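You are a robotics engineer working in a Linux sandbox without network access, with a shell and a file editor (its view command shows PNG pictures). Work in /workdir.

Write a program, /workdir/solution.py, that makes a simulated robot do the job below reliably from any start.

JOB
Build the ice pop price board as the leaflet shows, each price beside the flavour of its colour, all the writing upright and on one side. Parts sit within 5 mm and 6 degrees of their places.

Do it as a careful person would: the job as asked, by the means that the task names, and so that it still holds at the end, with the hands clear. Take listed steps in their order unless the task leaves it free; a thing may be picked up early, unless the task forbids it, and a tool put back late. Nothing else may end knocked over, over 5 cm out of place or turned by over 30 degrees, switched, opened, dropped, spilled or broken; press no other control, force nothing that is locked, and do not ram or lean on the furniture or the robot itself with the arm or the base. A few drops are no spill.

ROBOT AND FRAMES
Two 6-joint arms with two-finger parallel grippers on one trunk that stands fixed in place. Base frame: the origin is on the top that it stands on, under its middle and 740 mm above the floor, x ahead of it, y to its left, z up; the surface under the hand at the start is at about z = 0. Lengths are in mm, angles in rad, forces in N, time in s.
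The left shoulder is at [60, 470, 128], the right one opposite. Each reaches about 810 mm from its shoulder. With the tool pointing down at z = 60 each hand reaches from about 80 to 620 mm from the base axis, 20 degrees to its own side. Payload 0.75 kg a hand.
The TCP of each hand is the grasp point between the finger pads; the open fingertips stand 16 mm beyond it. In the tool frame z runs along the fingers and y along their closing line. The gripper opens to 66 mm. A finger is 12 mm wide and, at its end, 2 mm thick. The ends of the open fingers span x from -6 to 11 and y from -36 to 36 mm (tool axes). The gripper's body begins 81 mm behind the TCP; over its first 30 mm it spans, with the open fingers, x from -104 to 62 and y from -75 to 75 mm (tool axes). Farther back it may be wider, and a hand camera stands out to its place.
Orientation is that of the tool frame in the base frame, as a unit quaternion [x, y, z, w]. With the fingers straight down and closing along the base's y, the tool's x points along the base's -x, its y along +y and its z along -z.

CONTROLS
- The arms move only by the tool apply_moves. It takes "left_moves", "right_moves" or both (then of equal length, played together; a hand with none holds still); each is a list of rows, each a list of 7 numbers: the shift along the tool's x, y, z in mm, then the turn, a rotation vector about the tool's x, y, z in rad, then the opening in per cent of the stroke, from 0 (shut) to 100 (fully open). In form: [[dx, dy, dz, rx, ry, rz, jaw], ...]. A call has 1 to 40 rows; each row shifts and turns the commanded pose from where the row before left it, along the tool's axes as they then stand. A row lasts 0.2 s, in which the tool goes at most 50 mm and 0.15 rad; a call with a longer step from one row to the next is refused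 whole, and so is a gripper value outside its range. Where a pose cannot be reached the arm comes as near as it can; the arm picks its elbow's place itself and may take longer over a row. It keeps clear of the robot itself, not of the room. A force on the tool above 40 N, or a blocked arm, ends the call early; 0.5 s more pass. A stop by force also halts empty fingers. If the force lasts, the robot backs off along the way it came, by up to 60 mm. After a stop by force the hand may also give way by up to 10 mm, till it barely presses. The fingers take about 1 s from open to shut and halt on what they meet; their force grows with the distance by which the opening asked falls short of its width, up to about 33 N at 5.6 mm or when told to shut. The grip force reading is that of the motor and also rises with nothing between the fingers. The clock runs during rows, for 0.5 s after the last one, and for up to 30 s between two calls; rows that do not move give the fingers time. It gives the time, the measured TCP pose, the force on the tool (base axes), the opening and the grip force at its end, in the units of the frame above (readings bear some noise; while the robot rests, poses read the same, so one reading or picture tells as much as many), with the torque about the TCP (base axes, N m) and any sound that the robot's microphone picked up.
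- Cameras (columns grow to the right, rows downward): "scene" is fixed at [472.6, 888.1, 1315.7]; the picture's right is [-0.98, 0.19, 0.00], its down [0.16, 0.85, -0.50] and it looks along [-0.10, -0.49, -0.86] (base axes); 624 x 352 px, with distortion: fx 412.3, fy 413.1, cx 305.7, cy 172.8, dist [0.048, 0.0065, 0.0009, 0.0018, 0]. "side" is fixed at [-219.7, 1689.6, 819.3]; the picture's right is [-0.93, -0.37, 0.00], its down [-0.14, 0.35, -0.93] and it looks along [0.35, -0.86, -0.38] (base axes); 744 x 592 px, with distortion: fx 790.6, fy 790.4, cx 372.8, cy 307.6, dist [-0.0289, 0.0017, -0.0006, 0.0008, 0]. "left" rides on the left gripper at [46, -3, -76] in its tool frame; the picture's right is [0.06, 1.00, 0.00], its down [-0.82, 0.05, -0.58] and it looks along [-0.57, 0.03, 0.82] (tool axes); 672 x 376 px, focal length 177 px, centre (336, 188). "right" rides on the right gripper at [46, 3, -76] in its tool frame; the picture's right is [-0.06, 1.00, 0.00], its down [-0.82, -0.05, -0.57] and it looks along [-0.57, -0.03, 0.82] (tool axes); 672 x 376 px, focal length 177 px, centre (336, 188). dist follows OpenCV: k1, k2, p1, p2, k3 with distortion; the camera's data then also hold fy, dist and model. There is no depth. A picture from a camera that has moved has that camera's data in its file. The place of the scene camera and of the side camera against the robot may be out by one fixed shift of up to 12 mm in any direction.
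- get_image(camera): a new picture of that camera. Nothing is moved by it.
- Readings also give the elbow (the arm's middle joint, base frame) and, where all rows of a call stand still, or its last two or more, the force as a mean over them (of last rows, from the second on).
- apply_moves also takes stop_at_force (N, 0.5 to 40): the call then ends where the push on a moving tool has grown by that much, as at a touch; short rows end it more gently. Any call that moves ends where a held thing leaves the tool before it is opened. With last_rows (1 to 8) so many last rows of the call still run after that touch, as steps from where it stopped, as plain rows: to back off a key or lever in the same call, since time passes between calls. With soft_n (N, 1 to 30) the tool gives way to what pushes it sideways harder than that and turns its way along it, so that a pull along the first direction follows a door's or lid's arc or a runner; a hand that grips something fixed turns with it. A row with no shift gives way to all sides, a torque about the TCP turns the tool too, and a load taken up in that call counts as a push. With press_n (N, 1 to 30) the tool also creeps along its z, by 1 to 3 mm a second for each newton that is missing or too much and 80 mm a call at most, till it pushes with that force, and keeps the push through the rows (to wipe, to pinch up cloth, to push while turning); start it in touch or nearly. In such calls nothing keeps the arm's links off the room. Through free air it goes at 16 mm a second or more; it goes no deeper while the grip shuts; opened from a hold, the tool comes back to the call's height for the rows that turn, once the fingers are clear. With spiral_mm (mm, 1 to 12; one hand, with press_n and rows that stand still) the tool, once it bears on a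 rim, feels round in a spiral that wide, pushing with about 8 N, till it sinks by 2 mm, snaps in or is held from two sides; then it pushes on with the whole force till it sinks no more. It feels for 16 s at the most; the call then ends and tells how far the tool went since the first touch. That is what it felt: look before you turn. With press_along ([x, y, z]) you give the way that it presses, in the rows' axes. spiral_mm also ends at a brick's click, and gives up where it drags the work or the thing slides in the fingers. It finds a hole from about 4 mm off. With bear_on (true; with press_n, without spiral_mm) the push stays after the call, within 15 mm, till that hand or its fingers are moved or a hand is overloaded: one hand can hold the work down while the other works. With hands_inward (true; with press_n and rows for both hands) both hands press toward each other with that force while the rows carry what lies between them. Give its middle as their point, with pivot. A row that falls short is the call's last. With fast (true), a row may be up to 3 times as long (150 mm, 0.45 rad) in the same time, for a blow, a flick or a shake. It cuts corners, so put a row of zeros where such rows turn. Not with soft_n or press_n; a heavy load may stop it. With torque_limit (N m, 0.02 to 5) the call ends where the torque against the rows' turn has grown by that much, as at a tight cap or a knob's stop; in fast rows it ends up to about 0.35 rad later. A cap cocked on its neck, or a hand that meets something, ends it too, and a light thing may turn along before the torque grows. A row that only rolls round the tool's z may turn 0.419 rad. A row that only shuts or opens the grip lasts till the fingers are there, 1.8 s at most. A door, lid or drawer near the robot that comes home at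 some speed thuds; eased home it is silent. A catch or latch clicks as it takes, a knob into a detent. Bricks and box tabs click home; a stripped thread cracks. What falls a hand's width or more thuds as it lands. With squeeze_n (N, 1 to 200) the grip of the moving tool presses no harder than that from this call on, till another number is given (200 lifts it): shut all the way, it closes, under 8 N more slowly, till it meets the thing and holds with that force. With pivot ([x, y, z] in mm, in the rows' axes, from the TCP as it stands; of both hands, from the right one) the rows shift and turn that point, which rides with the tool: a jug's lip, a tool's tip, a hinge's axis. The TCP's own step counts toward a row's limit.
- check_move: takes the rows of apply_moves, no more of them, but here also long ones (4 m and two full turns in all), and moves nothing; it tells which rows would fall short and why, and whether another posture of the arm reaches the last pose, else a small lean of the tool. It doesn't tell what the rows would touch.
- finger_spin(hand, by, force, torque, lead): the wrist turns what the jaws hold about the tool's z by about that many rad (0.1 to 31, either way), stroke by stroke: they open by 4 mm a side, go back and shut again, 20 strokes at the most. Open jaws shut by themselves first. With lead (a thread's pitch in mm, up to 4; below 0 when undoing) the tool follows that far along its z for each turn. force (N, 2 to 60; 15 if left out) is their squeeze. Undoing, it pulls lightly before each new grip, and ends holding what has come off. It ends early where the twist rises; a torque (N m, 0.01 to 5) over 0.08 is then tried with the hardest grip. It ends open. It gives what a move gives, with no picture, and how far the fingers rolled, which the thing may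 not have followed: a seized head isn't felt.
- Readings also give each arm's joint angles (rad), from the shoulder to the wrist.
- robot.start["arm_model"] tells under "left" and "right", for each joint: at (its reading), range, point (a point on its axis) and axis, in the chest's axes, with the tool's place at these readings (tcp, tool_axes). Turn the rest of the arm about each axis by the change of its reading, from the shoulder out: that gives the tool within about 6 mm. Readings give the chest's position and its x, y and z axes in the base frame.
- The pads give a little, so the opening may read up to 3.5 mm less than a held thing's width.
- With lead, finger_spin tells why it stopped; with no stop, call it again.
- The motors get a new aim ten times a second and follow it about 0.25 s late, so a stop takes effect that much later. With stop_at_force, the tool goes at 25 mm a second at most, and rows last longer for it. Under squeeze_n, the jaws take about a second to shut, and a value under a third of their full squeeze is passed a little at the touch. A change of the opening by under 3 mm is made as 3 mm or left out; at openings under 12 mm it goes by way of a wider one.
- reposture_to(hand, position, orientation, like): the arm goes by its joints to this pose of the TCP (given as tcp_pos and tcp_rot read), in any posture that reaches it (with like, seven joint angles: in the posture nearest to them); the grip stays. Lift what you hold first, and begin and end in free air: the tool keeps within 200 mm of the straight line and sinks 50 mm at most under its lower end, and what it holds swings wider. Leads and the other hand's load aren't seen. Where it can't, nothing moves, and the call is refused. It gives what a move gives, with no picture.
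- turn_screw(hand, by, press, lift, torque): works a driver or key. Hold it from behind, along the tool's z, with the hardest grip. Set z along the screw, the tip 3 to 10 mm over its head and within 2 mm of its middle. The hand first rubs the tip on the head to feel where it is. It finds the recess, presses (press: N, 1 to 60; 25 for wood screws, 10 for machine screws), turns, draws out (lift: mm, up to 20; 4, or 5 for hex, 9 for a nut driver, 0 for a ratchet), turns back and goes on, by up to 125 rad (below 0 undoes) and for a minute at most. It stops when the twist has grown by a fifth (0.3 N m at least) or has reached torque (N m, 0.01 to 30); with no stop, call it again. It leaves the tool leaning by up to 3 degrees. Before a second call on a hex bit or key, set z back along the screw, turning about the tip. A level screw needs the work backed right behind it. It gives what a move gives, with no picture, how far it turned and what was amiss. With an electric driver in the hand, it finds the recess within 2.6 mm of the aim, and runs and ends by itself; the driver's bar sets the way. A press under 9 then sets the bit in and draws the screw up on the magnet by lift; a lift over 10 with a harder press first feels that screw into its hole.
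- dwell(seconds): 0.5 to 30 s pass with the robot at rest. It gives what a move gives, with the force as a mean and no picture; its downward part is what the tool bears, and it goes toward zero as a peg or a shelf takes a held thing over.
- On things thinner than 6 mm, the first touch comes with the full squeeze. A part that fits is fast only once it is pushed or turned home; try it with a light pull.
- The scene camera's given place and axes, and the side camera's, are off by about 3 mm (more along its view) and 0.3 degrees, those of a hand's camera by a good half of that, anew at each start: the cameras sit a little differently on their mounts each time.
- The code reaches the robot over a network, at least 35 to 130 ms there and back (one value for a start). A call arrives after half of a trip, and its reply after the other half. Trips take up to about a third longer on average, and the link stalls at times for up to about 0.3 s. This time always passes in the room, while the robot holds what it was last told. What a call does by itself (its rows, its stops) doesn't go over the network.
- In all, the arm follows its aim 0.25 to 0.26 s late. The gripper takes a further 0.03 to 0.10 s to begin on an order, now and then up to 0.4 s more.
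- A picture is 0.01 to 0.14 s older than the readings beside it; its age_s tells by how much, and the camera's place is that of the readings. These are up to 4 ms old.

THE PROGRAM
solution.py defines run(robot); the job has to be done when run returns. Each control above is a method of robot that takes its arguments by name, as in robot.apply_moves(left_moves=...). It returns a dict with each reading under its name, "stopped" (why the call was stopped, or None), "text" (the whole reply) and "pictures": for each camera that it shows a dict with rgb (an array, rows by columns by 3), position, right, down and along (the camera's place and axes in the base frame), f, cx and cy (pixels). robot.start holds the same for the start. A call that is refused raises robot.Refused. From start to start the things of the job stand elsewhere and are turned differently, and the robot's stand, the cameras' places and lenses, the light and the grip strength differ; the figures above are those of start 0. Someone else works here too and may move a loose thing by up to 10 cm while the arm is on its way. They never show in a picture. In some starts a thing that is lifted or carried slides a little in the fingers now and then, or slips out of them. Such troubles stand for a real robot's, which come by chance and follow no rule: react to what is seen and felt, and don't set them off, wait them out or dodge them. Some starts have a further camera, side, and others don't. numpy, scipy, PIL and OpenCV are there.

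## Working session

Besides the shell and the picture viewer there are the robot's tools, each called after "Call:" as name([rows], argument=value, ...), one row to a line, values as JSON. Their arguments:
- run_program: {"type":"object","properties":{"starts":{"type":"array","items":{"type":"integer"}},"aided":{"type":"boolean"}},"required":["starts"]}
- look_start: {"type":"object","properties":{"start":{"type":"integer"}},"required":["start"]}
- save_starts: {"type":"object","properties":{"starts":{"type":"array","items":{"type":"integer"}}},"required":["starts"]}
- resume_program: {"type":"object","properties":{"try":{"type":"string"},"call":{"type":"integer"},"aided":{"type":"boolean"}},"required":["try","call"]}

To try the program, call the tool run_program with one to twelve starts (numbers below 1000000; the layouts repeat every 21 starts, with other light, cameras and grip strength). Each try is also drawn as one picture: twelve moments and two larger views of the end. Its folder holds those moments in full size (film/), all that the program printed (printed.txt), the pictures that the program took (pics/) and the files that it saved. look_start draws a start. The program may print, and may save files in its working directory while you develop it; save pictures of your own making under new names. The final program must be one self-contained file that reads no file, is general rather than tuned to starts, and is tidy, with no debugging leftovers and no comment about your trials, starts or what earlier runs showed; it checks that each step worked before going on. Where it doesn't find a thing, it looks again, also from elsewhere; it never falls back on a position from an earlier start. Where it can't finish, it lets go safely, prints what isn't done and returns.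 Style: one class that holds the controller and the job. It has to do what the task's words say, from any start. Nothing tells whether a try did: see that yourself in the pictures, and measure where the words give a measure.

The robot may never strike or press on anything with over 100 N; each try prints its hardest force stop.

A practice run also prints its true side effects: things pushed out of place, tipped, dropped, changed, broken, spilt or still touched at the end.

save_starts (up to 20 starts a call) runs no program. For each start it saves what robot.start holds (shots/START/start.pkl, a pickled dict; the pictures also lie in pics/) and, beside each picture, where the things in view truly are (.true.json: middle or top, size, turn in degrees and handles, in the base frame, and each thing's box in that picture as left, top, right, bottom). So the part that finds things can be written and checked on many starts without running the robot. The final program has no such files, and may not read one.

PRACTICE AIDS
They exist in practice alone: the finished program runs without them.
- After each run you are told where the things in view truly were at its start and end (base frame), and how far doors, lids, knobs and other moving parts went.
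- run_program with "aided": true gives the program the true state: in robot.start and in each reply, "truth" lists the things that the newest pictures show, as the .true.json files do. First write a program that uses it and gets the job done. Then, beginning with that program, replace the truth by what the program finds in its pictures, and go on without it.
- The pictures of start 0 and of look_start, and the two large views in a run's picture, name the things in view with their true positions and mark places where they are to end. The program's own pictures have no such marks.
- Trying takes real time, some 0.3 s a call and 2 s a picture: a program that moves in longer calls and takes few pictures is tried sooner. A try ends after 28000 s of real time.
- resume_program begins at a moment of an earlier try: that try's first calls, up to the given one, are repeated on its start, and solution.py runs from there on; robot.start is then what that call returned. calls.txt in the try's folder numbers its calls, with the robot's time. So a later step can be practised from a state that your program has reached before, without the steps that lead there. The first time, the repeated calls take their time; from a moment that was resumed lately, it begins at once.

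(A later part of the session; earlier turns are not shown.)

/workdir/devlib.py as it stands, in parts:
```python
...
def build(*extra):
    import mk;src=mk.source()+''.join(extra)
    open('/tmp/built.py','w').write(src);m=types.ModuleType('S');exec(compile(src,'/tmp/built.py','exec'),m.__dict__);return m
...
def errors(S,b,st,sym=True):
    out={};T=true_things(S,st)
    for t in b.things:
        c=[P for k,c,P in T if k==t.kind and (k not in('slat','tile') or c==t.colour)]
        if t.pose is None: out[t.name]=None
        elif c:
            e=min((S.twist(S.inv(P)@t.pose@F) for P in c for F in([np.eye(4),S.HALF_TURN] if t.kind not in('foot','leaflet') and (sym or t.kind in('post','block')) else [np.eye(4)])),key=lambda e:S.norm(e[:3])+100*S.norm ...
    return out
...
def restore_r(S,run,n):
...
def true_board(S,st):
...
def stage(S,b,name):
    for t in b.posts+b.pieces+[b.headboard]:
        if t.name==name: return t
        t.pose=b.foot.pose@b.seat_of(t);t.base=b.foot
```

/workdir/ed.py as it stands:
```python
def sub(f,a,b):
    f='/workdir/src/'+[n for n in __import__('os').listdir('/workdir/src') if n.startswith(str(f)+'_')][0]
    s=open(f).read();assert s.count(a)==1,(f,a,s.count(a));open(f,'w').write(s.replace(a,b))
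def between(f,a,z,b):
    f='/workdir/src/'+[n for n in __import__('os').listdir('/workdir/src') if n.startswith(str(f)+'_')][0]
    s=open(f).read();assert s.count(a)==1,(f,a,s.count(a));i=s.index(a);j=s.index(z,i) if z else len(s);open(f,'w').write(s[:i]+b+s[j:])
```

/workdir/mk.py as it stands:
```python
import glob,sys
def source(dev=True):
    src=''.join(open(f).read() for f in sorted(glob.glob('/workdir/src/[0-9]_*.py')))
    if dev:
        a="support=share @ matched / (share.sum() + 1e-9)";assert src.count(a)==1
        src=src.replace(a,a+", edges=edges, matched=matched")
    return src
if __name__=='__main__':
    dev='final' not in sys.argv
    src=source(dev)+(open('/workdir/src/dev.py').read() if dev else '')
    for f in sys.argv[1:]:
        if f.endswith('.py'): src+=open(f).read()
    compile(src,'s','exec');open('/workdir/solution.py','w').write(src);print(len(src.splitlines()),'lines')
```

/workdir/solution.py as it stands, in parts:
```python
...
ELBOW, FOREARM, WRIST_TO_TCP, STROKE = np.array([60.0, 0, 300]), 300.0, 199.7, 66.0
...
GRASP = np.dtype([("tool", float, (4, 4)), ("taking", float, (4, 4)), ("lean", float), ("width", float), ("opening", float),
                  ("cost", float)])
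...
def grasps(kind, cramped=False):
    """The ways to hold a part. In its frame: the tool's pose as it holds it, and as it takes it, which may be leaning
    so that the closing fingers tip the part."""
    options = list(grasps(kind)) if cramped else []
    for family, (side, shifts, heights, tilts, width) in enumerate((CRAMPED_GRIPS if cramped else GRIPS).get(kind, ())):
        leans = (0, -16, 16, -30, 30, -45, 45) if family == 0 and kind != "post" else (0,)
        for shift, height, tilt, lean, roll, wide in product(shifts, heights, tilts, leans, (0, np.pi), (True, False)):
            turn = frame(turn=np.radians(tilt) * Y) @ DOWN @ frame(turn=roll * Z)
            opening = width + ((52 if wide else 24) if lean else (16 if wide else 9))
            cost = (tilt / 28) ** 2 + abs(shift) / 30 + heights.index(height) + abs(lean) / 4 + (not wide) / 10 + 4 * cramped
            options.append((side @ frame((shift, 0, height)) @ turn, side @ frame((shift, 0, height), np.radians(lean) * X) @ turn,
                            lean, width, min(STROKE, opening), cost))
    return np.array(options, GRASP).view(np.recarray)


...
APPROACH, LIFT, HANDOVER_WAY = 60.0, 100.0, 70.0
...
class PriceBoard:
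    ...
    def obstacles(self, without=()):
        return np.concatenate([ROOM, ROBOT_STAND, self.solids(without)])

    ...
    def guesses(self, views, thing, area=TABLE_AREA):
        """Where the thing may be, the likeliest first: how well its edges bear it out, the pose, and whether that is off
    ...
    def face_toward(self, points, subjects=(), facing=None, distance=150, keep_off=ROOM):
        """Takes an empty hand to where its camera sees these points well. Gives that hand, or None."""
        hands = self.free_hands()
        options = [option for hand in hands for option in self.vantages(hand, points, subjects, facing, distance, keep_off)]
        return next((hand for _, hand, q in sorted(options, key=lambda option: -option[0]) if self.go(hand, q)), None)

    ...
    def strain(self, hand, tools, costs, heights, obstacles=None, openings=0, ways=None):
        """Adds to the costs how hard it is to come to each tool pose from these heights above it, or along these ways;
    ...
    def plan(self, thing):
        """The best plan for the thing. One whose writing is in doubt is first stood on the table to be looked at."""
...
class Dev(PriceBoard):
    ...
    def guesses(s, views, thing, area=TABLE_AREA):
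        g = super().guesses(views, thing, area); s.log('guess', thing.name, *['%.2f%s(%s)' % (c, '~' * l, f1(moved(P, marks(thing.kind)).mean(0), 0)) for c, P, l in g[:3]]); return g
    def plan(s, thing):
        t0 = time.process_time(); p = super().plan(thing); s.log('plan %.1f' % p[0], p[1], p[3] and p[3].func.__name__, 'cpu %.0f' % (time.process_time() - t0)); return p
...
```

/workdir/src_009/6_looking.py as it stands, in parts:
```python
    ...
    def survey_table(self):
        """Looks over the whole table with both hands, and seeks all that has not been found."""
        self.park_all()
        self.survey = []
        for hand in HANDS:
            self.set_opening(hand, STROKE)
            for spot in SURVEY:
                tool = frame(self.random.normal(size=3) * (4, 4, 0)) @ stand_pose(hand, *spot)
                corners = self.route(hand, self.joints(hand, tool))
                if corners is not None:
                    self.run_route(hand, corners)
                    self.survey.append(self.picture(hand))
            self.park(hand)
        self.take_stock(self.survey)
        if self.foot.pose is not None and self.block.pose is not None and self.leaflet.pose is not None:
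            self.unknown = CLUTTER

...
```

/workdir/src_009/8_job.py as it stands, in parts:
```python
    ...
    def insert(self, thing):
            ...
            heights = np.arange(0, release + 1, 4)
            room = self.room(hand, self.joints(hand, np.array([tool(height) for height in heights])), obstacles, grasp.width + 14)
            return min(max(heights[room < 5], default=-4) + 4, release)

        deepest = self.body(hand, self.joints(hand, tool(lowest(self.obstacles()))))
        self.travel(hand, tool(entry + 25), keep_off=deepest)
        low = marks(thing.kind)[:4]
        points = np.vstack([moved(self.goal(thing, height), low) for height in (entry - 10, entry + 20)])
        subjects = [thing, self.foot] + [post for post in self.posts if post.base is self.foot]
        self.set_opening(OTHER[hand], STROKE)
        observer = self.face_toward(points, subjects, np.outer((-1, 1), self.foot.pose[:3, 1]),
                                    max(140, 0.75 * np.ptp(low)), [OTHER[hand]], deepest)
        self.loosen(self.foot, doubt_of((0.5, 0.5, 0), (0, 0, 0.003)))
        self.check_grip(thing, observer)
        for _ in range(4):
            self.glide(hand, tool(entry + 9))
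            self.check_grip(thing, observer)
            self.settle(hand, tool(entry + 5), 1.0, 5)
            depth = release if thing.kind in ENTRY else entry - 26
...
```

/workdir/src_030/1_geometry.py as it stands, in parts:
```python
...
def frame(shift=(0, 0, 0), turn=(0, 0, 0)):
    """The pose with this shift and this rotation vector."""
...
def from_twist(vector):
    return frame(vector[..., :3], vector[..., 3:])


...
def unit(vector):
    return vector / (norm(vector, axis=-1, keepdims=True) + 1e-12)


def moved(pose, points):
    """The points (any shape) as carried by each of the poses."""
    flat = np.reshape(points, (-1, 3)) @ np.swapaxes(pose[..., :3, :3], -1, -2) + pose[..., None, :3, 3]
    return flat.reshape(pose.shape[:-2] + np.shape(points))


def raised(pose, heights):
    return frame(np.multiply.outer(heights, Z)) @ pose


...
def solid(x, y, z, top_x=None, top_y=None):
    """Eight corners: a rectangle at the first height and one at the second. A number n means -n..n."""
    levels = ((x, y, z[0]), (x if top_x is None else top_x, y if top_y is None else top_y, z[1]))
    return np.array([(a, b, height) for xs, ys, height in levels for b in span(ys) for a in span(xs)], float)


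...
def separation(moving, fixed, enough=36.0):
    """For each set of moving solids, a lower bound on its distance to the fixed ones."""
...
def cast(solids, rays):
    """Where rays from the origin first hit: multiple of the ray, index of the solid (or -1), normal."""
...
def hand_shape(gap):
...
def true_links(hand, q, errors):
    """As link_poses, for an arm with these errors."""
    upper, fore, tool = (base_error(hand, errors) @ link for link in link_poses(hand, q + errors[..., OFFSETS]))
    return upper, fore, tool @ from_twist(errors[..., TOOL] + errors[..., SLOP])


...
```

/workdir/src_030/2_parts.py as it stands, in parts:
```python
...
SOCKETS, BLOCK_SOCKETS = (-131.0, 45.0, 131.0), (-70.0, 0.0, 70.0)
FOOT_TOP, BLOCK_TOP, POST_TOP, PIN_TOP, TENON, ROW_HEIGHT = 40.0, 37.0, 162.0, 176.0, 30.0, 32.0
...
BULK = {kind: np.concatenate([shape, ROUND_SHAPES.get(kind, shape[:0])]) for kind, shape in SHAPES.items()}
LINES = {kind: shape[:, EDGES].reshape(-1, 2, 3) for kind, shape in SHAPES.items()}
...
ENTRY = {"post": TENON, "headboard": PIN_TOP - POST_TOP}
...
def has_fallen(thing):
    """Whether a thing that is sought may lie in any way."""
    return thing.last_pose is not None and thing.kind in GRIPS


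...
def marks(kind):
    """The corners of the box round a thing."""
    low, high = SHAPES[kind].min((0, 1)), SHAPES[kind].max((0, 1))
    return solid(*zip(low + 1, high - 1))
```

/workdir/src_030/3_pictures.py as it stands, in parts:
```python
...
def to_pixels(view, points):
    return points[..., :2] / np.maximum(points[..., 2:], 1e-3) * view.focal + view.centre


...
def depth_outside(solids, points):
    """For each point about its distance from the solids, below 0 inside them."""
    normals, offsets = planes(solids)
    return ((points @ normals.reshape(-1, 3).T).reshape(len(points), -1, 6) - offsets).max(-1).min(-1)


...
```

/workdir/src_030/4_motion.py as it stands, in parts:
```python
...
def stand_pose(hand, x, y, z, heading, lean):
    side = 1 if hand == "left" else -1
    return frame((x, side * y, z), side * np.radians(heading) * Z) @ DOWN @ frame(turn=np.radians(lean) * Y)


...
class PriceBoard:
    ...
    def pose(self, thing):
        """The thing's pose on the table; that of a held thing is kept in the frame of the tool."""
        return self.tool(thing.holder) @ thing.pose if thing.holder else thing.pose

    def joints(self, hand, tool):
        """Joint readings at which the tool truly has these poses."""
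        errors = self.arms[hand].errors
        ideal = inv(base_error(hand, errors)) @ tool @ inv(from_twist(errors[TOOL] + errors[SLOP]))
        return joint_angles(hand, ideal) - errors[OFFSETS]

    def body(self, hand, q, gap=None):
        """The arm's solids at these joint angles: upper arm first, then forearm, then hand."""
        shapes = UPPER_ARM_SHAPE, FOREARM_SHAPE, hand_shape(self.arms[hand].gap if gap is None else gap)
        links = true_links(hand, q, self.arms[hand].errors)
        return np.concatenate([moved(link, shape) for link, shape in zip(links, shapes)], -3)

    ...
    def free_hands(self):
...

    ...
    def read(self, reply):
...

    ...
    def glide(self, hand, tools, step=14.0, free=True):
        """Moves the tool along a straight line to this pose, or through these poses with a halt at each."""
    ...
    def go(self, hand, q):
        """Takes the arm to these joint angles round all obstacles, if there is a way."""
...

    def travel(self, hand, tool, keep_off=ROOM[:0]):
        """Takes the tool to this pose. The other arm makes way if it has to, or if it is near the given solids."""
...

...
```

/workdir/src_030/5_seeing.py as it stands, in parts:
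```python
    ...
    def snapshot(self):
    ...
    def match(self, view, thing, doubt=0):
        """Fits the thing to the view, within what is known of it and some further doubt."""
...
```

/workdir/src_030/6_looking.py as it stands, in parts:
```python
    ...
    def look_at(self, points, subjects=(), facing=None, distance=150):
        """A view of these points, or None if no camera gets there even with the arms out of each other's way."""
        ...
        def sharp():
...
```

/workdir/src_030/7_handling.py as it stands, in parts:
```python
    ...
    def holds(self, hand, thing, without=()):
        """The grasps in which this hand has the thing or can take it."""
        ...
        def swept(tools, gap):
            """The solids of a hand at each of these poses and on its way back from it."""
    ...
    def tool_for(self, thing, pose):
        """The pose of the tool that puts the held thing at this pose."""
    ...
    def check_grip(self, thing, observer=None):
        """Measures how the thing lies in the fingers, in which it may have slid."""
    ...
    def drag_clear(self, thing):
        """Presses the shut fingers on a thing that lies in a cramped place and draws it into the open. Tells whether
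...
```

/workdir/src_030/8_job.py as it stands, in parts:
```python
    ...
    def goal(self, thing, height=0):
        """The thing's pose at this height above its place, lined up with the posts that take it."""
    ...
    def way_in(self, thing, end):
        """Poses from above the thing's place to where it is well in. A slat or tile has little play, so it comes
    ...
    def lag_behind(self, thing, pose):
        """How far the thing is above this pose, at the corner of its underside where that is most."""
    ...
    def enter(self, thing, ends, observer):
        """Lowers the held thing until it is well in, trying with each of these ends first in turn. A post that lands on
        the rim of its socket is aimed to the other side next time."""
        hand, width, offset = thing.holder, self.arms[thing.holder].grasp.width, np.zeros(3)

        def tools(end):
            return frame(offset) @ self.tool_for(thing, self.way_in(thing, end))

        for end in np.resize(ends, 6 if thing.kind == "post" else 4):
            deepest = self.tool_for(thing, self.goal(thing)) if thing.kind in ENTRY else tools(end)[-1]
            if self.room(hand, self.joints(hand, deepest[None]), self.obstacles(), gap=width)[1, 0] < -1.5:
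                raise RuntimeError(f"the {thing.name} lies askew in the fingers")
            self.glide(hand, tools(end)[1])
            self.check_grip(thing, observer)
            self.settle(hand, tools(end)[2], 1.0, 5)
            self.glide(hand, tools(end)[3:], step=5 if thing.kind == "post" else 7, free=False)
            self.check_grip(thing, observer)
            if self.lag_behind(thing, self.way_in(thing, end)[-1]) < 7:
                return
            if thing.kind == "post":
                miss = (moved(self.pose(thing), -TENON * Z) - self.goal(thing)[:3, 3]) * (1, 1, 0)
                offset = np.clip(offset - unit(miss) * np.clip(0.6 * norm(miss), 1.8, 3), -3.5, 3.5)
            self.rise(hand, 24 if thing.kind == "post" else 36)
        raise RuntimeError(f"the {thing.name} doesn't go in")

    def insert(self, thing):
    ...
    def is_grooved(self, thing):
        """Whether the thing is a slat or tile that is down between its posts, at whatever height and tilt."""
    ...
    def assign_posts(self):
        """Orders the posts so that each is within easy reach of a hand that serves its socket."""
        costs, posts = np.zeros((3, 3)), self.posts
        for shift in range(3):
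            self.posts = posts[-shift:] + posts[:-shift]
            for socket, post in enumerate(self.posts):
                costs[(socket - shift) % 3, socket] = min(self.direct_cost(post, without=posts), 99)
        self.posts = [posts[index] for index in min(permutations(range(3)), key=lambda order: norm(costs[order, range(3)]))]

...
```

```bash
cd /workdir && cat > /tmp/e.py <<'EOF'
import sys;sys.path.insert(0,'/workdir')
from ed import *
sub(8,"""            self.check_grip(thing, observer)
            if self.lag_behind(thing, self.way_in(thing, end)[-1]) < 7:
                return
""","""            self.check_grip(thing, observer)
            inside = self.way_in(thing, end)[-1]
            if 7 <= self.lag_behind(thing, inside) < 11:
                # The joints' friction alone may hold the hand this high.
                self.glide(hand, raised(tools(end)[-1], -7), free=False)
                self.check_grip(thing, observer)
            if self.lag_behind(thing, inside) < 7:
                return
""")
EOF
python /tmp/e.py; python -m black --version; python -m yapf --version; python -m autopep8 --version; awk 'length>120{print FILENAME":"FNR": "$0}' src/[0-9]_*.py | sed 's/^src.//'
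```

```text
2_parts.py:25: LINES["foot"] = np.concatenate([LINES["foot"]] + [solid(7.6, 9.8, (FOOT_TOP, 0))[[(0, 1), (1, 3), (3, 2), (2, 0)], :] + x * X
2_parts.py:40: TILTED_ENTRY = ((25, -1.5, 10), (9, -1.5, 10), (5, -1.5, 10), (-19, -1.5, 10), (-19, 2.5, 10), (-20, 2.5, 0), (-30, 1, 0))
2_parts.py:53: GRIPS = {kind: [(ROUND_X[side], shifts, ((6, 13), (10.5,))[side % 2], range(-60, 61, 10), (18, 32)[side % 2]) for side in range(4)]
2_parts.py:58: GRIPS["headboard"] += [(frame(11 * Z, side * np.pi / 2 * X), (0, -25, 25), (23, 24), range(-40, 41, 10), 22) for side in (-1, 1)]
2_parts.py:60: CRAMPED_GRIPS = {kind: [(ROUND_X[side], (0, -end / 2, end / 2, -end, end), ((13, 20), (10.5, 16))[side % 2], range(-80, 81, 8),
2_parts.py:63: CRAMPED_GRIPS["headboard"] += [(side, (-50, 50, -75, 75), heights, range(-60, 61, 15), 22) for side, _, heights, _, _ in GRIPS["headboard"][1:]]
2_parts.py:64: GRASP = np.dtype([("tool", float, (4, 4)), ("taking", float, (4, 4)), ("lean", float), ("width", float), ("opening", float),
2_parts.py:78:             cost = (tilt / 28) ** 2 + abs(shift) / 30 + heights.index(height) + abs(lean) / 4 + (not wide) / 10 + 4 * cramped
2_parts.py:79:             options.append((side @ frame((shift, 0, height)) @ turn, side @ frame((shift, 0, height), np.radians(lean) * X) @ turn,
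2_parts.py:113:     return bool(thing.holder) and thing.kind not in ENTRY and depth_outside(BULK[thing.kind], inv(thing.pose)[None, :3, 3])[0] > 8
3_pictures.py:15:     hsv = cv2.cvtColor((cv2.GaussianBlur(rgb.astype(np.float32), (3, 3), 0.5) / table).astype(np.float32), cv2.COLOR_RGB2HSV)
3_pictures.py:131:         score = 60 * smooth[np.arange(len(some)), index] @ share / share.sum() - ((guesses @ stiffness) * guesses).sum(1) / 2
3_pictures.py:173:     return SimpleNamespace(change=change, information=information, size=share.sum(), tally=edges.share @ (matched - 0.5),
3_pictures.py:185:             cv2.fillConvexPoly(free, cv2.convexHull(np.rint(to_pixels(view, points[points[..., 2] > 12])).astype(np.int32)), 0)
3_pictures.py:241:     spots = np.mgrid[area[0][0]:area[1][0]:6, area[0][1]:area[1][1]:6, 0:200 if loose else 1:8].reshape(3, -1).T + middle[2] * Z
3_pictures.py:245:         spots = spots[(room > 6) & (room < (norm(inside - middle, axis=1).max() + 15 if loose else np.inf))][:500 if loose else 250]
3_pictures.py:290:     first, second = (np.nan_to_num(smoothed(grey, 0.8, 0.8) - smoothed(grey, 4, 4)) for grey in (norm(face, axis=2), norm(model, axis=2)))
4_motion.py:46:                 q=joint_angles(hand, tool), aim=None, gap=STROKE, opening=STROKE, load=None, grasp=None, tint=None, slop_at=np.zeros(6),
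4_motion.py:142:                 hand=hand, position=tool[:3, 3].tolist(), orientation=Rotation.from_matrix(tool[:3, :3]).as_quat().tolist(),
4_motion.py:155:             rows = [step + [min(100.0, 100 * arm.opening / STROKE)] for step in twist(inv(poses[:-1]) @ poses[1:]).tolist()]
4_motion.py:241:             aim += (self.random.normal(size=6) * (.3, .3, .3, .3, .3, .4) - (0, .5, 0, 0, 0, 0)) * min(0.6 + turn / 100, 2)
4_motion.py:260:             index = next(later for later in range(len(way) - 1, index, -1) if later == index + 1 or free(way[index], way[later]))
5_seeing.py:6:         thing = SimpleNamespace(name=name, kind=kind, colour=colour, slots=size + np.arange(6), pose=None, last_pose=None,
5_seeing.py:7:                                 guess=None, holder=None, base=None, seat=None, misses=0, faces={}, writing=None, oriented=False)
5_seeing.py:69:             carrier = true_links(thing.holder, view.q[thing.holder], errors[thing.holder])[2] if thing.holder else np.eye(4)
5_seeing.py:161:         bare = [other for other in (self.foot, self.block) if other.pose is not None and fallen and thing.colour != "brown"]
5_seeing.py:166:             view.votes = votes(view, thing.colour, *(moved(inv(view.camera), solids) for solids in (self.solids(bare), bare_solids)))
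5_seeing.py:180:         """Where the thing may be, the likeliest first: how well its edges bear it out, the pose, and whether that is off
5_seeing.py:191:             if not floating and depth_outside(taken, moved(thing.pose, marks(thing.kind).mean(0, keepdims=True)))[0] > 0:
5_seeing.py:217:                     pull = np.concatenate([-arm.errors / ARM_SIGMA ** 2 * (np.arange(30) < SLOP.start) for arm in self.arms.values()])
5_seeing.py:251:             trials.append((sum(fit.tally for fit in filter(None, (self.match(view, post) for view in views))), self.snapshot()))
6_looking.py:44:         visible &= cast(moved(inv(arm.mount), hand_shape(arm.gap + 2)), seen.reshape(-1, 3))[0].reshape(visible.shape) > 1
6_looking.py:58:         options = [option for hand in hands for option in self.vantages(hand, points, subjects, facing, distance, keep_off)]
6_looking.py:81:         """Whether the view bears out a slat or tile between its posts, by its edges or by its colour all along its foot.
6_looking.py:88:         return abs(frontal) > 0.4 and (thing.name in view.confirmed or (thing.base is self.foot and filled.mean() > 0.85))
6_looking.py:99:                 if self.go(hand, self.joints(hand, frame(self.random.normal(size=3) * (4, 4, 0)) @ stand_pose(hand, *spot))):
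6_looking.py:158:                 views += filter(None, [self.look_at(middle + solid(size, size, (0, 0))[:4], (), unit(side + 1.5 * Z), 160 + size)
6_looking.py:194:         thing.faces = {side * int(turn[1, 1]): (sharpness, face[::step, ::step]) for side, (sharpness, face) in thing.faces.items()}
6_looking.py:218:             if sides and not self.look_at(field, [thing], np.outer(sides, pose[:3, 1])) and -sides[0] not in sharp() + sides:
6_looking.py:223:         if thing.kind != "headboard" and abs(pose[2, 2]) < 0.5 and not thing.oriented and thing.pose[:3, 0] @ thing.last_pose[:3, 0] < 0:
7_handling.py:20:                 own, room = self.room(hand, q[:, near].reshape(-1, 6), obstacles, gap=opening).reshape(2, len(heights), -1).min(1)
7_handling.py:38:         """The costs of the grasps with that of putting the thing in its place: one row for each way round that it fits."""
7_handling.py:65:         poses = from_twist(self.random.uniform((40, -450, 0, 0, 0, -np.pi), (560, 450, 0, 0, 0, np.pi), (4000, 6))) @ rest
7_handling.py:71:             costs = np.array([self.strain(hand, poses @ grasp.tool, grasp.cost, (0, 30, APPROACH), obstacles, grasp.width + 16)
7_handling.py:95:             first = holds[giver][holds[giver].opening > holds[giver].width + 10][:100] if not thing.holder else holds[giver]
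7_handling.py:100:             room = np.array([separation(takers, swept(grasp.tool, grasp.width + 10), 16.0) for grasp in first]).reshape(-1, len(second))
7_handling.py:102:             tools = frame(self.random.uniform((120, -250, 130), (450, 250, 350), (8000, 3)), self.random.uniform(-3, 3, (8000, 1)) * Z)
7_handling.py:118:                         plans.append((costs[best] + 10, giver, held, partial(self.hand_over, thing, grasp, poses[best])))
7_handling.py:198:             self.loosen(thing, doubt_of(np.array([1.5, 0.05, 1.5]) * doubt, np.array([0.002, 0.03, 0.002]) * doubt, inv(thing.pose)))
7_handling.py:233:         self.travel(giver, self.tool_for(thing, pose), keep_off=self.body(giver, self.joints(giver, self.tool_for(thing, pose))))
7_handling.py:266:         free = [np.isfinite(self.strain(hand, frame(shifts[clear]) @ thing.pose @ grasp.tool, 0, (0, APPROACH), obstacles, grasp.opening))
7_handling.py:278:         spots = moved(thing.pose, box.mean(0) + self.random.uniform(-1, 1, (count, 3)) * np.maximum(np.ptp(box, axis=0) / 2 - 15, 0))
7_handling.py:285:         costs = dict.fromkeys(self.free_hands(), np.where((normals[:, 2] > 0.8) & (tips[:, 2] < 70) & (lean < 0.9), prices, np.inf))
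7_handling.py:287:             costs[hand] = self.strain(hand, frame(share * shifts[chosen]) @ tools, costs[hand], [-4] if share % 1 else (-4, 25, APPROACH),
7_handling.py:311:             if cost > 40 and self.failures and not (thing.holder or thing.base or self.is_grooved(thing)) and self.drag_clear(thing):
8_job.py:37:         return np.array([self.goal(thing, entry + height) @ frame((corner + end * shift) * X, lift / 2 / corner * Y) @ frame(-corner * X)
8_job.py:83:             poses = self.tool_for(thing, np.array([self.goal(thing, height) for height in np.linspace(release, 0, int(release / 4) + 1)]))
8_job.py:99:         observer = self.face_toward(points, [thing, self.foot] + [post for post in self.posts if post.base is self.foot],
8_job.py:144:                       middle + (np.sign(tilt) * (length - 7), 0, gap)) for share, gap in ((1, 10), (1, 0), (0.5, 0), (0, 2))]
8_job.py:150:             costs[hand] = self.strain(hand, stage, costs[hand], (0, APPROACH), self.obstacles([thing]), 0, -stage[:, :3, 2])
8_job.py:157:         self.travel(hand, tools[0] @ frame(-APPROACH * Z), keep_off=np.concatenate(self.body(hand, self.joints(hand, tools))))
8_job.py:171:         return [thing for thing in self.things if thing.misses and thing.pose is not None and not thing.holder and thing.base is None]
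8_job.py:222:         self.posts = [posts[index] for index in min(permutations(range(3)), key=lambda order: norm(costs[order, range(3)]))]
python3.13: No module named black
python3.13: No module named yapf
python3.13: No module named autopep8
```

```bash
cd /workdir && cat > /tmp/e.py <<'EOF'
import sys;sys.path.insert(0,'/workdir')
from ed import *
sub(2,'''LINES["foot"] = np.concatenate([LINES["foot"]] + [solid(7.6, 9.8, (FOOT_TOP, 0))[[(0, 1), (1, 3), (3, 2), (2, 0)], :] + x * X
                                                  for x in SOCKETS])''','''SOCKET_RIM = solid(7.6, 9.8, (FOOT_TOP, 0))[[(0, 1), (1, 3), (3, 2), (2, 0)], :]
LINES["foot"] = np.concatenate([LINES["foot"]] + [SOCKET_RIM + x * X for x in SOCKETS])''')
sub(2,'''    return bool(thing.holder) and thing.kind not in ENTRY and depth_outside(BULK[thing.kind], inv(thing.pose)[None, :3, 3])[0] > 8''','''    return (bool(thing.holder) and thing.kind not in ENTRY
            and depth_outside(BULK[thing.kind], inv(thing.pose)[None, :3, 3])[0] > 8)''')
sub(3,'''    spots = np.mgrid[area[0][0]:area[1][0]:6, area[0][1]:area[1][1]:6, 0:200 if loose else 1:8].reshape(3, -1).T + middle[2] * Z''','''    (near, right), (far, left) = area
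    spots = np.mgrid[near:far:6, right:left:6, 0:200 if loose else 1:8].reshape(3, -1).T + middle[2] * Z''')
sub(3,'''        spots = spots[(room > 6) & (room < (norm(inside - middle, axis=1).max() + 15 if loose else np.inf))][:500 if loose else 250]''','''        farthest = norm(inside - middle, axis=1).max() + 15 if loose else np.inf
        spots = spots[(room > 6) & (room < farthest)][:500 if loose else 250]''')
sub(3,'''        score = 60 * smooth[np.arange(len(some)), index] @ share / share.sum() - ((guesses @ stiffness) * guesses).sum(1) / 2''','''        score = (60 * smooth[np.arange(len(some)), index] @ share / share.sum()
                 - ((guesses @ stiffness) * guesses).sum(1) / 2)''')
sub(3,'''            cv2.fillConvexPoly(free, cv2.convexHull(np.rint(to_pixels(view, points[points[..., 2] > 12])).astype(np.int32)), 0)''','''            pixels = np.rint(to_pixels(view, points[points[..., 2] > 12])).astype(np.int32)
            cv2.fillConvexPoly(free, cv2.convexHull(pixels), 0)''')
sub(4,'''            aim += (self.random.normal(size=6) * (.3, .3, .3, .3, .3, .4) - (0, .5, 0, 0, 0, 0)) * min(0.6 + turn / 100, 2)''','''            spread = min(0.6 + turn / 100, 2)
            aim += (self.random.normal(size=6) * (.3, .3, .3, .3, .3, .4) - (0, .5, 0, 0, 0, 0)) * spread''')
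sub(5,'''            carrier = true_links(thing.holder, view.q[thing.holder], errors[thing.holder])[2] if thing.holder else np.eye(4)''','''            holder = thing.holder
            carrier = true_links(holder, view.q[holder], errors[holder])[2] if holder else np.eye(4)''')
sub(5,'''how well its edges bear it out, the pose, and whether that is off
        the table."""''','''how well its edges bear it out, the pose, and whether that
        is off the table."""''')
sub(5,'''            if not floating and depth_outside(taken, moved(thing.pose, marks(thing.kind).mean(0, keepdims=True)))[0] > 0:''','''            middle = moved(thing.pose, marks(thing.kind).mean(0, keepdims=True))
            if not floating and depth_outside(taken, middle)[0] > 0:''')
sub(5,'''            trials.append((sum(fit.tally for fit in filter(None, (self.match(view, post) for view in views))), self.snapshot()))''','''            tally = sum(fit.tally for fit in filter(None, (self.match(view, post) for view in views)))
            trials.append((tally, self.snapshot()))''')
sub(6,'''        visible &= cast(moved(inv(arm.mount), hand_shape(arm.gap + 2)), seen.reshape(-1, 3))[0].reshape(visible.shape) > 1''','''        fingers = moved(inv(arm.mount), hand_shape(arm.gap + 2))
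        visible &= cast(fingers, seen.reshape(-1, 3))[0].reshape(visible.shape) > 1''')
sub(6,'''by its edges or by its colour all along its foot.
        A view from''','''by its edges or by its colour all along
        its foot. A view from''')
sub(6,'''                if self.go(hand, self.joints(hand, frame(self.random.normal(size=3) * (4, 4, 0)) @ stand_pose(hand, *spot))):''','''                tool = frame(self.random.normal(size=3) * (4, 4, 0)) @ stand_pose(hand, *spot)
                if self.go(hand, self.joints(hand, tool)):''')
sub(6,'''                views += filter(None, [self.look_at(middle + solid(size, size, (0, 0))[:4], (), unit(side + 1.5 * Z), 160 + size)
                                       for side in sides])''','''                patch = middle + solid(size, size, (0, 0))[:4]
                views += filter(None, [self.look_at(patch, (), unit(side + 1.5 * Z), 160 + size) for side in sides])''')
sub(6,'''            if sides and not self.look_at(field, [thing], np.outer(sides, pose[:3, 1])) and -sides[0] not in sharp() + sides:''','''            hidden = sides and not self.look_at(field, [thing], np.outer(sides, pose[:3, 1]))
            if hidden and -sides[0] not in sharp() + sides:''')
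sub(6,'''        if thing.kind != "headboard" and abs(pose[2, 2]) < 0.5 and not thing.oriented and thing.pose[:3, 0] @ thing.last_pose[:3, 0] < 0:''','''        lying = thing.kind != "headboard" and abs(pose[2, 2]) < 0.5 and has_fallen(thing)
        if lying and not thing.oriented and thing.pose[:3, 0] @ thing.last_pose[:3, 0] < 0:''')
sub(7,'''                own, room = self.room(hand, q[:, near].reshape(-1, 6), obstacles, gap=opening).reshape(2, len(heights), -1).min(1)''','''                rooms = self.room(hand, q[:, near].reshape(-1, 6), obstacles, gap=opening)
                own, room = rooms.reshape(2, len(heights), -1).min(1)''')
sub(7,'''"""The costs of the grasps with that of putting the thing in its place: one row for each way round that it fits."""''','''"""The costs of the grasps with that of putting the thing in its place, for each way round that it fits."""''')
sub(7,'''        poses = from_twist(self.random.uniform((40, -450, 0, 0, 0, -np.pi), (560, 450, 0, 0, 0, np.pi), (4000, 6))) @ rest''','''        spots = self.random.uniform((40, -450, 0, 0, 0, -np.pi), (560, 450, 0, 0, 0, np.pi), (4000, 6))
        poses = from_twist(spots) @ rest''')
sub(7,'''            first = holds[giver][holds[giver].opening > holds[giver].width + 10][:100] if not thing.holder else holds[giver]''','''            first = holds[giver] if thing.holder else holds[giver][holds[giver].opening > holds[giver].width + 10][:100]''')
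sub(7,'''            room = np.array([separation(takers, swept(grasp.tool, grasp.width + 10), 16.0) for grasp in first]).reshape(-1, len(second))''','''            room = np.reshape([separation(takers, swept(grasp.tool, grasp.width + 10), 16.0) for grasp in first],
                              (-1, len(second)))''')
sub(7,'''            if cost > 40 and self.failures and not (thing.holder or thing.base or self.is_grooved(thing)) and self.drag_clear(thing):''','''            loose = not (thing.holder or thing.base or self.is_grooved(thing))
            if cost > 40 and self.failures and loose and self.drag_clear(thing):''')
sub(7,'''        self.travel(giver, self.tool_for(thing, pose), keep_off=self.body(giver, self.joints(giver, self.tool_for(thing, pose))))''','''        offering = self.tool_for(thing, pose)
        self.travel(giver, offering, keep_off=self.body(giver, self.joints(giver, offering)))''')
sub(7,'''        spots = moved(thing.pose, box.mean(0) + self.random.uniform(-1, 1, (count, 3)) * np.maximum(np.ptp(box, axis=0) / 2 - 15, 0))''','''        core = np.maximum(np.ptp(box, axis=0) / 2 - 15, 0)
        spots = moved(thing.pose, box.mean(0) + self.random.uniform(-core, core, (count, 3)))''')
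sub(7,'''        costs = dict.fromkeys(self.free_hands(), np.where((normals[:, 2] > 0.8) & (tips[:, 2] < 70) & (lean < 0.9), prices, np.inf))''','''        sound = (normals[:, 2] > 0.8) & (tips[:, 2] < 70) & (lean < 0.9)
        costs = dict.fromkeys(self.free_hands(), np.where(sound, prices, np.inf))''')
sub(8,'''            poses = self.tool_for(thing, np.array([self.goal(thing, height) for height in np.linspace(release, 0, int(release / 4) + 1)]))''','''            heights = np.linspace(release, 0, int(release / 4) + 1)
            poses = self.tool_for(thing, np.array([self.goal(thing, height) for height in heights]))''')
sub(8,'''        return np.array([self.goal(thing, entry + height) @ frame((corner + end * shift) * X, lift / 2 / corner * Y) @ frame(-corner * X)
                         for height''','''        return np.array([self.goal(thing, entry + height) @ frame((corner + end * shift) * X, lift / 2 / corner * Y)
                         @ frame(-corner * X) for height''')
sub(8,'''        self.posts = [posts[index] for index in min(permutations(range(3)), key=lambda order: norm(costs[order, range(3)]))]''','''        easiest = min(permutations(range(3)), key=lambda order: norm(costs[order, range(3)]))
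        self.posts = [posts[index] for index in easiest]''')
EOF
grep -n "def likely_poses" -A32 src/3_pictures.py | grep -nE "near|right|far\b|left|farthest"; grep -n "def votes" -A14 src/3_pictures.py | grep pixels; python /tmp/e.py; cat > wrap.py <<'EOF'
import glob,io,tokenize,ast,mk
before=ast.dump(ast.parse(mk.source(False)))
files=sorted(glob.glob('src/[0-9]_*.py'));skip=set()
def analyse():
    src=mk.source(False);stack=[];out={};prev=None
    for t in tokenize.generate_tokens(io.StringIO(src).readline):
        if t.type in(tokenize.NL,tokenize.COMMENT):
            if prev and prev.string in '([{' and stack: stack[-1]=None
            continue
        if stack and stack[-1] is None: stack[-1]=t.start[1]
        if stack and prev and t.string not in ')]}':
            kind=0 if t.string=='for' else .3 if t.string=='if' else .5 if prev.string==',' else 1 if t.string in('and','or') else None
            if kind is not None: out.setdefault(t.start[0],[]).append((len(stack)+kind,t.start[1],stack[-1]))
        if t.type==tokenize.OP and t.string in '([{': stack.append(t.end[1])
        if t.type==tokenize.OP and t.string in ')]}': stack.pop()
        prev=t
    return out
while True:
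    parts=[open(f).read().splitlines(True) for f in files];idx=[(i,j) for i,p in enumerate(parts) for j in range(len(p))];A=analyse()
    n=next((n for n,(i,j) in enumerate(idx) if len(parts[i][j])>121 and parts[i][j] not in skip),None)
    if n is None: break
    i,j=idx[n];l=parts[i][j];ind=len(l)-len(l.lstrip())
    c=[(k,-col,al) for k,col,al in A.get(n+1,[]) if ind<col<=121 and al+len(l)-1-col<=120 and len(l)-col>8]
    if not c: skip.add(l);print('MANUAL',l);continue
    k,col,al=min(c);col=-col;a,b=l[:col].rstrip()+'\n',' '*al+l[col:];nx=parts[i][j+1] if j+1<len(parts[i]) else ''
    if nx.startswith(' '*al) and nx[al]!=' ' and any(cc==al==aa for _,cc,aa in A.get(n+2,[])): parts[i][j:j+2]=[a,b.rstrip()+' '+nx.lstrip()]
    else: parts[i][j:j+1]=[a,b]
    print(''.join(parts[i][j:j+2]),end='');open(files[i],'w').write(''.join(parts[i]))
assert before==ast.dump(ast.parse(mk.source(False)))
EOF
python wrap.py | cut -c1-125; python mk.py
```

```text
185-            cv2.fillConvexPoly(free, cv2.convexHull(np.rint(to_pixels(view, points[points[..., 2] > 12])).astype(np.int32)), 0)
TILTED_ENTRY = ((25, -1.5, 10), (9, -1.5, 10), (5, -1.5, 10), (-19, -1.5, 10), (-19, 2.5, 10), (-20, 2.5, 0),
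                (-30, 1, 0))
GRIPS = {kind: [(ROUND_X[side], shifts, ((6, 13), (10.5,))[side % 2], range(-60, 61, 10), (18, 32)[side % 2])
                for side in range(4)]
GRIPS["headboard"] += [(frame(11 * Z, side * np.pi / 2 * X), (0, -25, 25), (23, 24), range(-40, 41, 10), 22)
                       for side in (-1, 1)]
CRAMPED_GRIPS = {kind: [(ROUND_X[side], (0, -end / 2, end / 2, -end, end), ((13, 20), (10.5, 16))[side % 2],
                         range(-80, 81, 8), (18, 32)[side % 2]) for side in range(4)] for kind, end in (("slat", 68), ("tile"
                         range(-80, 81, 8), (18, 32)[side % 2]) for side in range(4)]
                 for kind, end in (("slat", 68), ("tile", 26))}
CRAMPED_GRIPS["headboard"] += [(side, (-50, 50, -75, 75), heights, range(-60, 61, 15), 22)
                               for side, _, heights, _, _ in GRIPS["headboard"][1:]]
GRASP = np.dtype([("tool", float, (4, 4)), ("taking", float, (4, 4)), ("lean", float), ("width", float),
                  ("opening", float), ("cost", float)])
MANUAL             cost = (tilt / 28) ** 2 + abs(shift) / 30 + heights.index(height) + abs(lean) / 4 + (not wide) / 10 + 4 * 

            options.append((side @ frame((shift, 0, height)) @ turn,
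                            side @ frame((shift, 0, height), np.radians(lean) * X) @ turn, lean, width, min(STROKE, opening),
                            side @ frame((shift, 0, height), np.radians(lean) * X) @ turn, lean, width,
                            min(STROKE, opening), cost))
    hsv = cv2.cvtColor((cv2.GaussianBlur(rgb.astype(np.float32), (3, 3), 0.5) / table).astype(np.float32),
                       cv2.COLOR_RGB2HSV)
    return SimpleNamespace(change=change, information=information, size=share.sum(),
                           tally=edges.share @ (matched - 0.5), support=share @ matched / (share.sum() + 1e-9))
    first, second = (np.nan_to_num(smoothed(grey, 0.8, 0.8) - smoothed(grey, 4, 4))
                     for grey in (norm(face, axis=2), norm(model, axis=2)))
                q=joint_angles(hand, tool), aim=None, gap=STROKE, opening=STROKE, load=None, grasp=None, tint=None,
                slop_at=np.zeros(6), mount=inv(tool) @ read_camera(picture), lag=np.stack([np.zeros(6), FRICTION_LAG], 1),
                slop_at=np.zeros(6), mount=inv(tool) @ read_camera(picture),
                lag=np.stack([np.zeros(6), FRICTION_LAG], 1), lag_covariance=np.tile(np.diag([0.006, 0.002]) ** 2, (6, 1, 1))
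                lag=np.stack([np.zeros(6), FRICTION_LAG], 1),
                lag_covariance=np.tile(np.diag([0.006, 0.002]) ** 2, (6, 1, 1)), errors=np.zeros(len(ARM_SIGMA)), slots=np.ar
                lag_covariance=np.tile(np.diag([0.006, 0.002]) ** 2, (6, 1, 1)), errors=np.zeros(len(ARM_SIGMA)),
                slots=np.arange(len(ARM_SIGMA)) + index * len(ARM_SIGMA))
                hand=hand, position=tool[:3, 3].tolist(),
                orientation=Rotation.from_matrix(tool[:3, :3]).as_quat().tolist(), like=np.insert(arm.q * JOINT_SIGNS[hand], 
                orientation=Rotation.from_matrix(tool[:3, :3]).as_quat().tolist(),
                like=np.insert(arm.q * JOINT_SIGNS[hand], 2, 0).tolist()))
            rows = [step + [min(100.0, 100 * arm.opening / STROKE)]
                    for step in twist(inv(poses[:-1]) @ poses[1:]).tolist()]
            index = next(later for later in range(len(way) - 1, index, -1)
                         if later == index + 1 or free(way[index], way[later]))
        thing = SimpleNamespace(name=name, kind=kind, colour=colour, slots=size + np.arange(6), pose=None,
                                last_pose=None, guess=None, holder=None, base=None, seat=None, misses=0, faces={}, writing=No
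                                last_pose=None, guess=None, holder=None, base=None, seat=None, misses=0, faces={},
                                writing=None, oriented=False)
        bare = [other
                for other in (self.foot, self.block) if other.pose is not None and fallen and thing.colour != "brown"]
            view.votes = votes(view, thing.colour,
                               *(moved(inv(view.camera), solids) for solids in (self.solids(bare), bare_solids)))
                    pull = np.concatenate([-arm.errors / ARM_SIGMA ** 2 * (np.arange(30) < SLOP.start)
                                           for arm in self.arms.values()])
        options = [option for hand in hands
                   for option in self.vantages(hand, points, subjects, facing, distance, keep_off)]
        return abs(frontal) > 0.4 and (thing.name in view.confirmed
                                       or (thing.base is self.foot and filled.mean() > 0.85))
        thing.faces = {side * int(turn[1, 1]): (sharpness, face[::step, ::step])
                       for side, (sharpness, face) in thing.faces.items()}
            costs = np.array([self.strain(hand, poses @ grasp.tool, grasp.cost, (0, 30, APPROACH), obstacles,
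                                          grasp.width + 16)
            tools = frame(self.random.uniform((120, -250, 130), (450, 250, 350), (8000, 3)),
                          self.random.uniform(-3, 3, (8000, 1)) * Z)
                        plans.append((costs[best] + 10, giver, held,
                                      partial(self.hand_over, thing, grasp, poses[best])))
            self.loosen(thing, doubt_of(np.array([1.5, 0.05, 1.5]) * doubt, np.array([0.002, 0.03, 0.002]) * doubt,
                                        inv(thing.pose)))
        free = [np.isfinite(self.strain(hand, frame(shifts[clear]) @ thing.pose @ grasp.tool, 0, (0, APPROACH),
                                        obstacles, grasp.opening))
            costs[hand] = self.strain(hand, frame(share * shifts[chosen]) @ tools, costs[hand], [-4]
                                      if share % 1 else (-4, 25, APPROACH), self.obstacles([thing]))
        observer = self.face_toward(points,
                                    [thing, self.foot] + [post for post in self.posts if post.base is self.foot], np.outer((-
                                    [thing, self.foot] + [post for post in self.posts if post.base is self.foot],
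                                    np.outer((-1, 1), self.foot.pose[:3, 1]), max(140, 0.75 * np.ptp(underside)), swept)
                      middle + (np.sign(tilt) * (length - 7), 0, gap))
                for share, gap in ((1, 10), (1, 0), (0.5, 0), (0, 2))]
            costs[hand] = self.strain(hand, stage, costs[hand], (0, APPROACH), self.obstacles([thing]), 0,
                                      -stage[:, :3, 2])
        self.travel(hand, tools[0] @ frame(-APPROACH * Z),
                    keep_off=np.concatenate(self.body(hand, self.joints(hand, tools))))
        return [thing for thing in self.things
                if thing.misses and thing.pose is not None and not thing.holder and thing.base is None]
2184 lines
```

```bash
cd /workdir && export OMP_NUM_THREADS=1 OPENBLAS_NUM_THREADS=1 && cat > /tmp/e.py <<'EOF'
import sys;sys.path.insert(0,'/workdir')
from ed import *
sub(2,"cost = (tilt / 28) ** 2 + abs(shift) / 30 + heights.index(height) + abs(lean) / 4 + (not wide) / 10 + 4 * cramped","cost = (tilt / 28) ** 2 + abs(shift) / 30 + heights.index(height) + abs(lean) / 4 + (not wide) / 10")
between(2,"            options.append((side @ frame((shift, 0, height)) @ turn,","    return np.array(options, GRASP)",'''            holding, taking = (side @ frame((shift, 0, height), np.radians(angle) * X) @ turn for angle in (0, lean))
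            options.append((holding, taking, lean, width, min(STROKE, opening), cost + 4 * cramped))
''')
sub(5,'''        bare = [other
                for other in (self.foot, self.block) if other.pose''','''        bare = [other for other in (self.foot, self.block)
                if other.pose''')
sub(7,'''            costs[hand] = self.strain(hand, frame(share * shifts[chosen]) @ tools, costs[hand], [-4]
                                      if share % 1 else (-4, 25, APPROACH), self.obstacles([thing]))''','''            stage, heights = frame(share * shifts[chosen]) @ tools, [-4] if 0 < share < 1 else [-4, 25, APPROACH]
            costs[hand] = self.strain(hand, stage, costs[hand], heights, self.obstacles([thing]))''')
sub(8,'''        observer = self.face_toward(points,
                                    [thing, self.foot] + [post for post in self.posts if post.base is self.foot],
                                    np.outer((-1, 1), self.foot.pose[:3, 1]), max(140, 0.75 * np.ptp(underside)), swept)''','''        subjects = [thing, self.foot] + [post for post in self.posts if post.base is self.foot]
        observer = self.face_toward(points, subjects, np.outer((-1, 1), self.foot.pose[:3, 1]),
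                                    max(140, 0.75 * np.ptp(underside)), swept)''')
EOF
python /tmp/e.py; python mk.py final; awk 'length>120' solution.py | wc -l; sed -n 1,30p solution.py; python mk.py; python - <<'EOF'
import sys;sys.path.insert(0,'/workdir')
from devlib import *
S=build();b,views,t,area=restore_r(S,'030_start80',int(sorted(glob.glob('runs/030_start80/r*.pkl'))[0][-7:-4]))
print([(round(c,2),l) for c,P,l in b.guesses(views,t,area)],t.name)
b=true_board(S,3);print(b.plan(stage(S,b,'green slat'))[0])
EOF
```

```text
2093 lines
0
"""Builds the ice pop price board: three posts, five rows of slat and price tile, the headboard.

Both arms are calibrated on the way against the things that their cameras see: one Kalman filter
holds the arms' errors and the places of all things, and is fed by the things' edges in each picture.
Lengths are in mm, angles in rad. Poses are 4 x 4 matrices; most functions also take stacks of them.
"""
from functools import cache, partial
from itertools import islice, permutations, product
from types import SimpleNamespace

import cv2
import numpy as np
from numpy.linalg import inv, norm
from scipy.linalg import block_diag
from scipy.ndimage import grey_dilation
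from scipy.spatial.transform import Rotation

HANDS = ("left", "right")
OTHER = {"left": "right", "right": "left"}
X, Y, Z = np.eye(3)


# ---------------------------------------------------------------- geometry

def frame(shift=(0, 0, 0), turn=(0, 0, 0)):
    """The pose with this shift and this rotation vector."""
    shift, turn = np.broadcast_arrays(np.asarray(shift, float), np.asarray(turn, float))
    pose = np.zeros(shift.shape[:-1] + (4, 4))
    rotation = Rotation.from_rotvec(turn.reshape(-1, 3).copy()).as_matrix()
    pose[..., :3, :3] = rotation.reshape(shift.shape[:-1] + (3, 3))
2183 lines
[(np.float64(0.73), False), (np.float64(0.72), False), (np.float64(0.72), False), (np.float64(0.44), False), (np.float64(0.43), False), (np.float64(0.41), False), (np.float64(0.4), False), (np.float64(0.39), False), (np.float64(0.37), False), (np.float64(0.35), False), (np.float64(0.34), False), (np.float64(0.28), False)] brown slat
5.421218755593113
```

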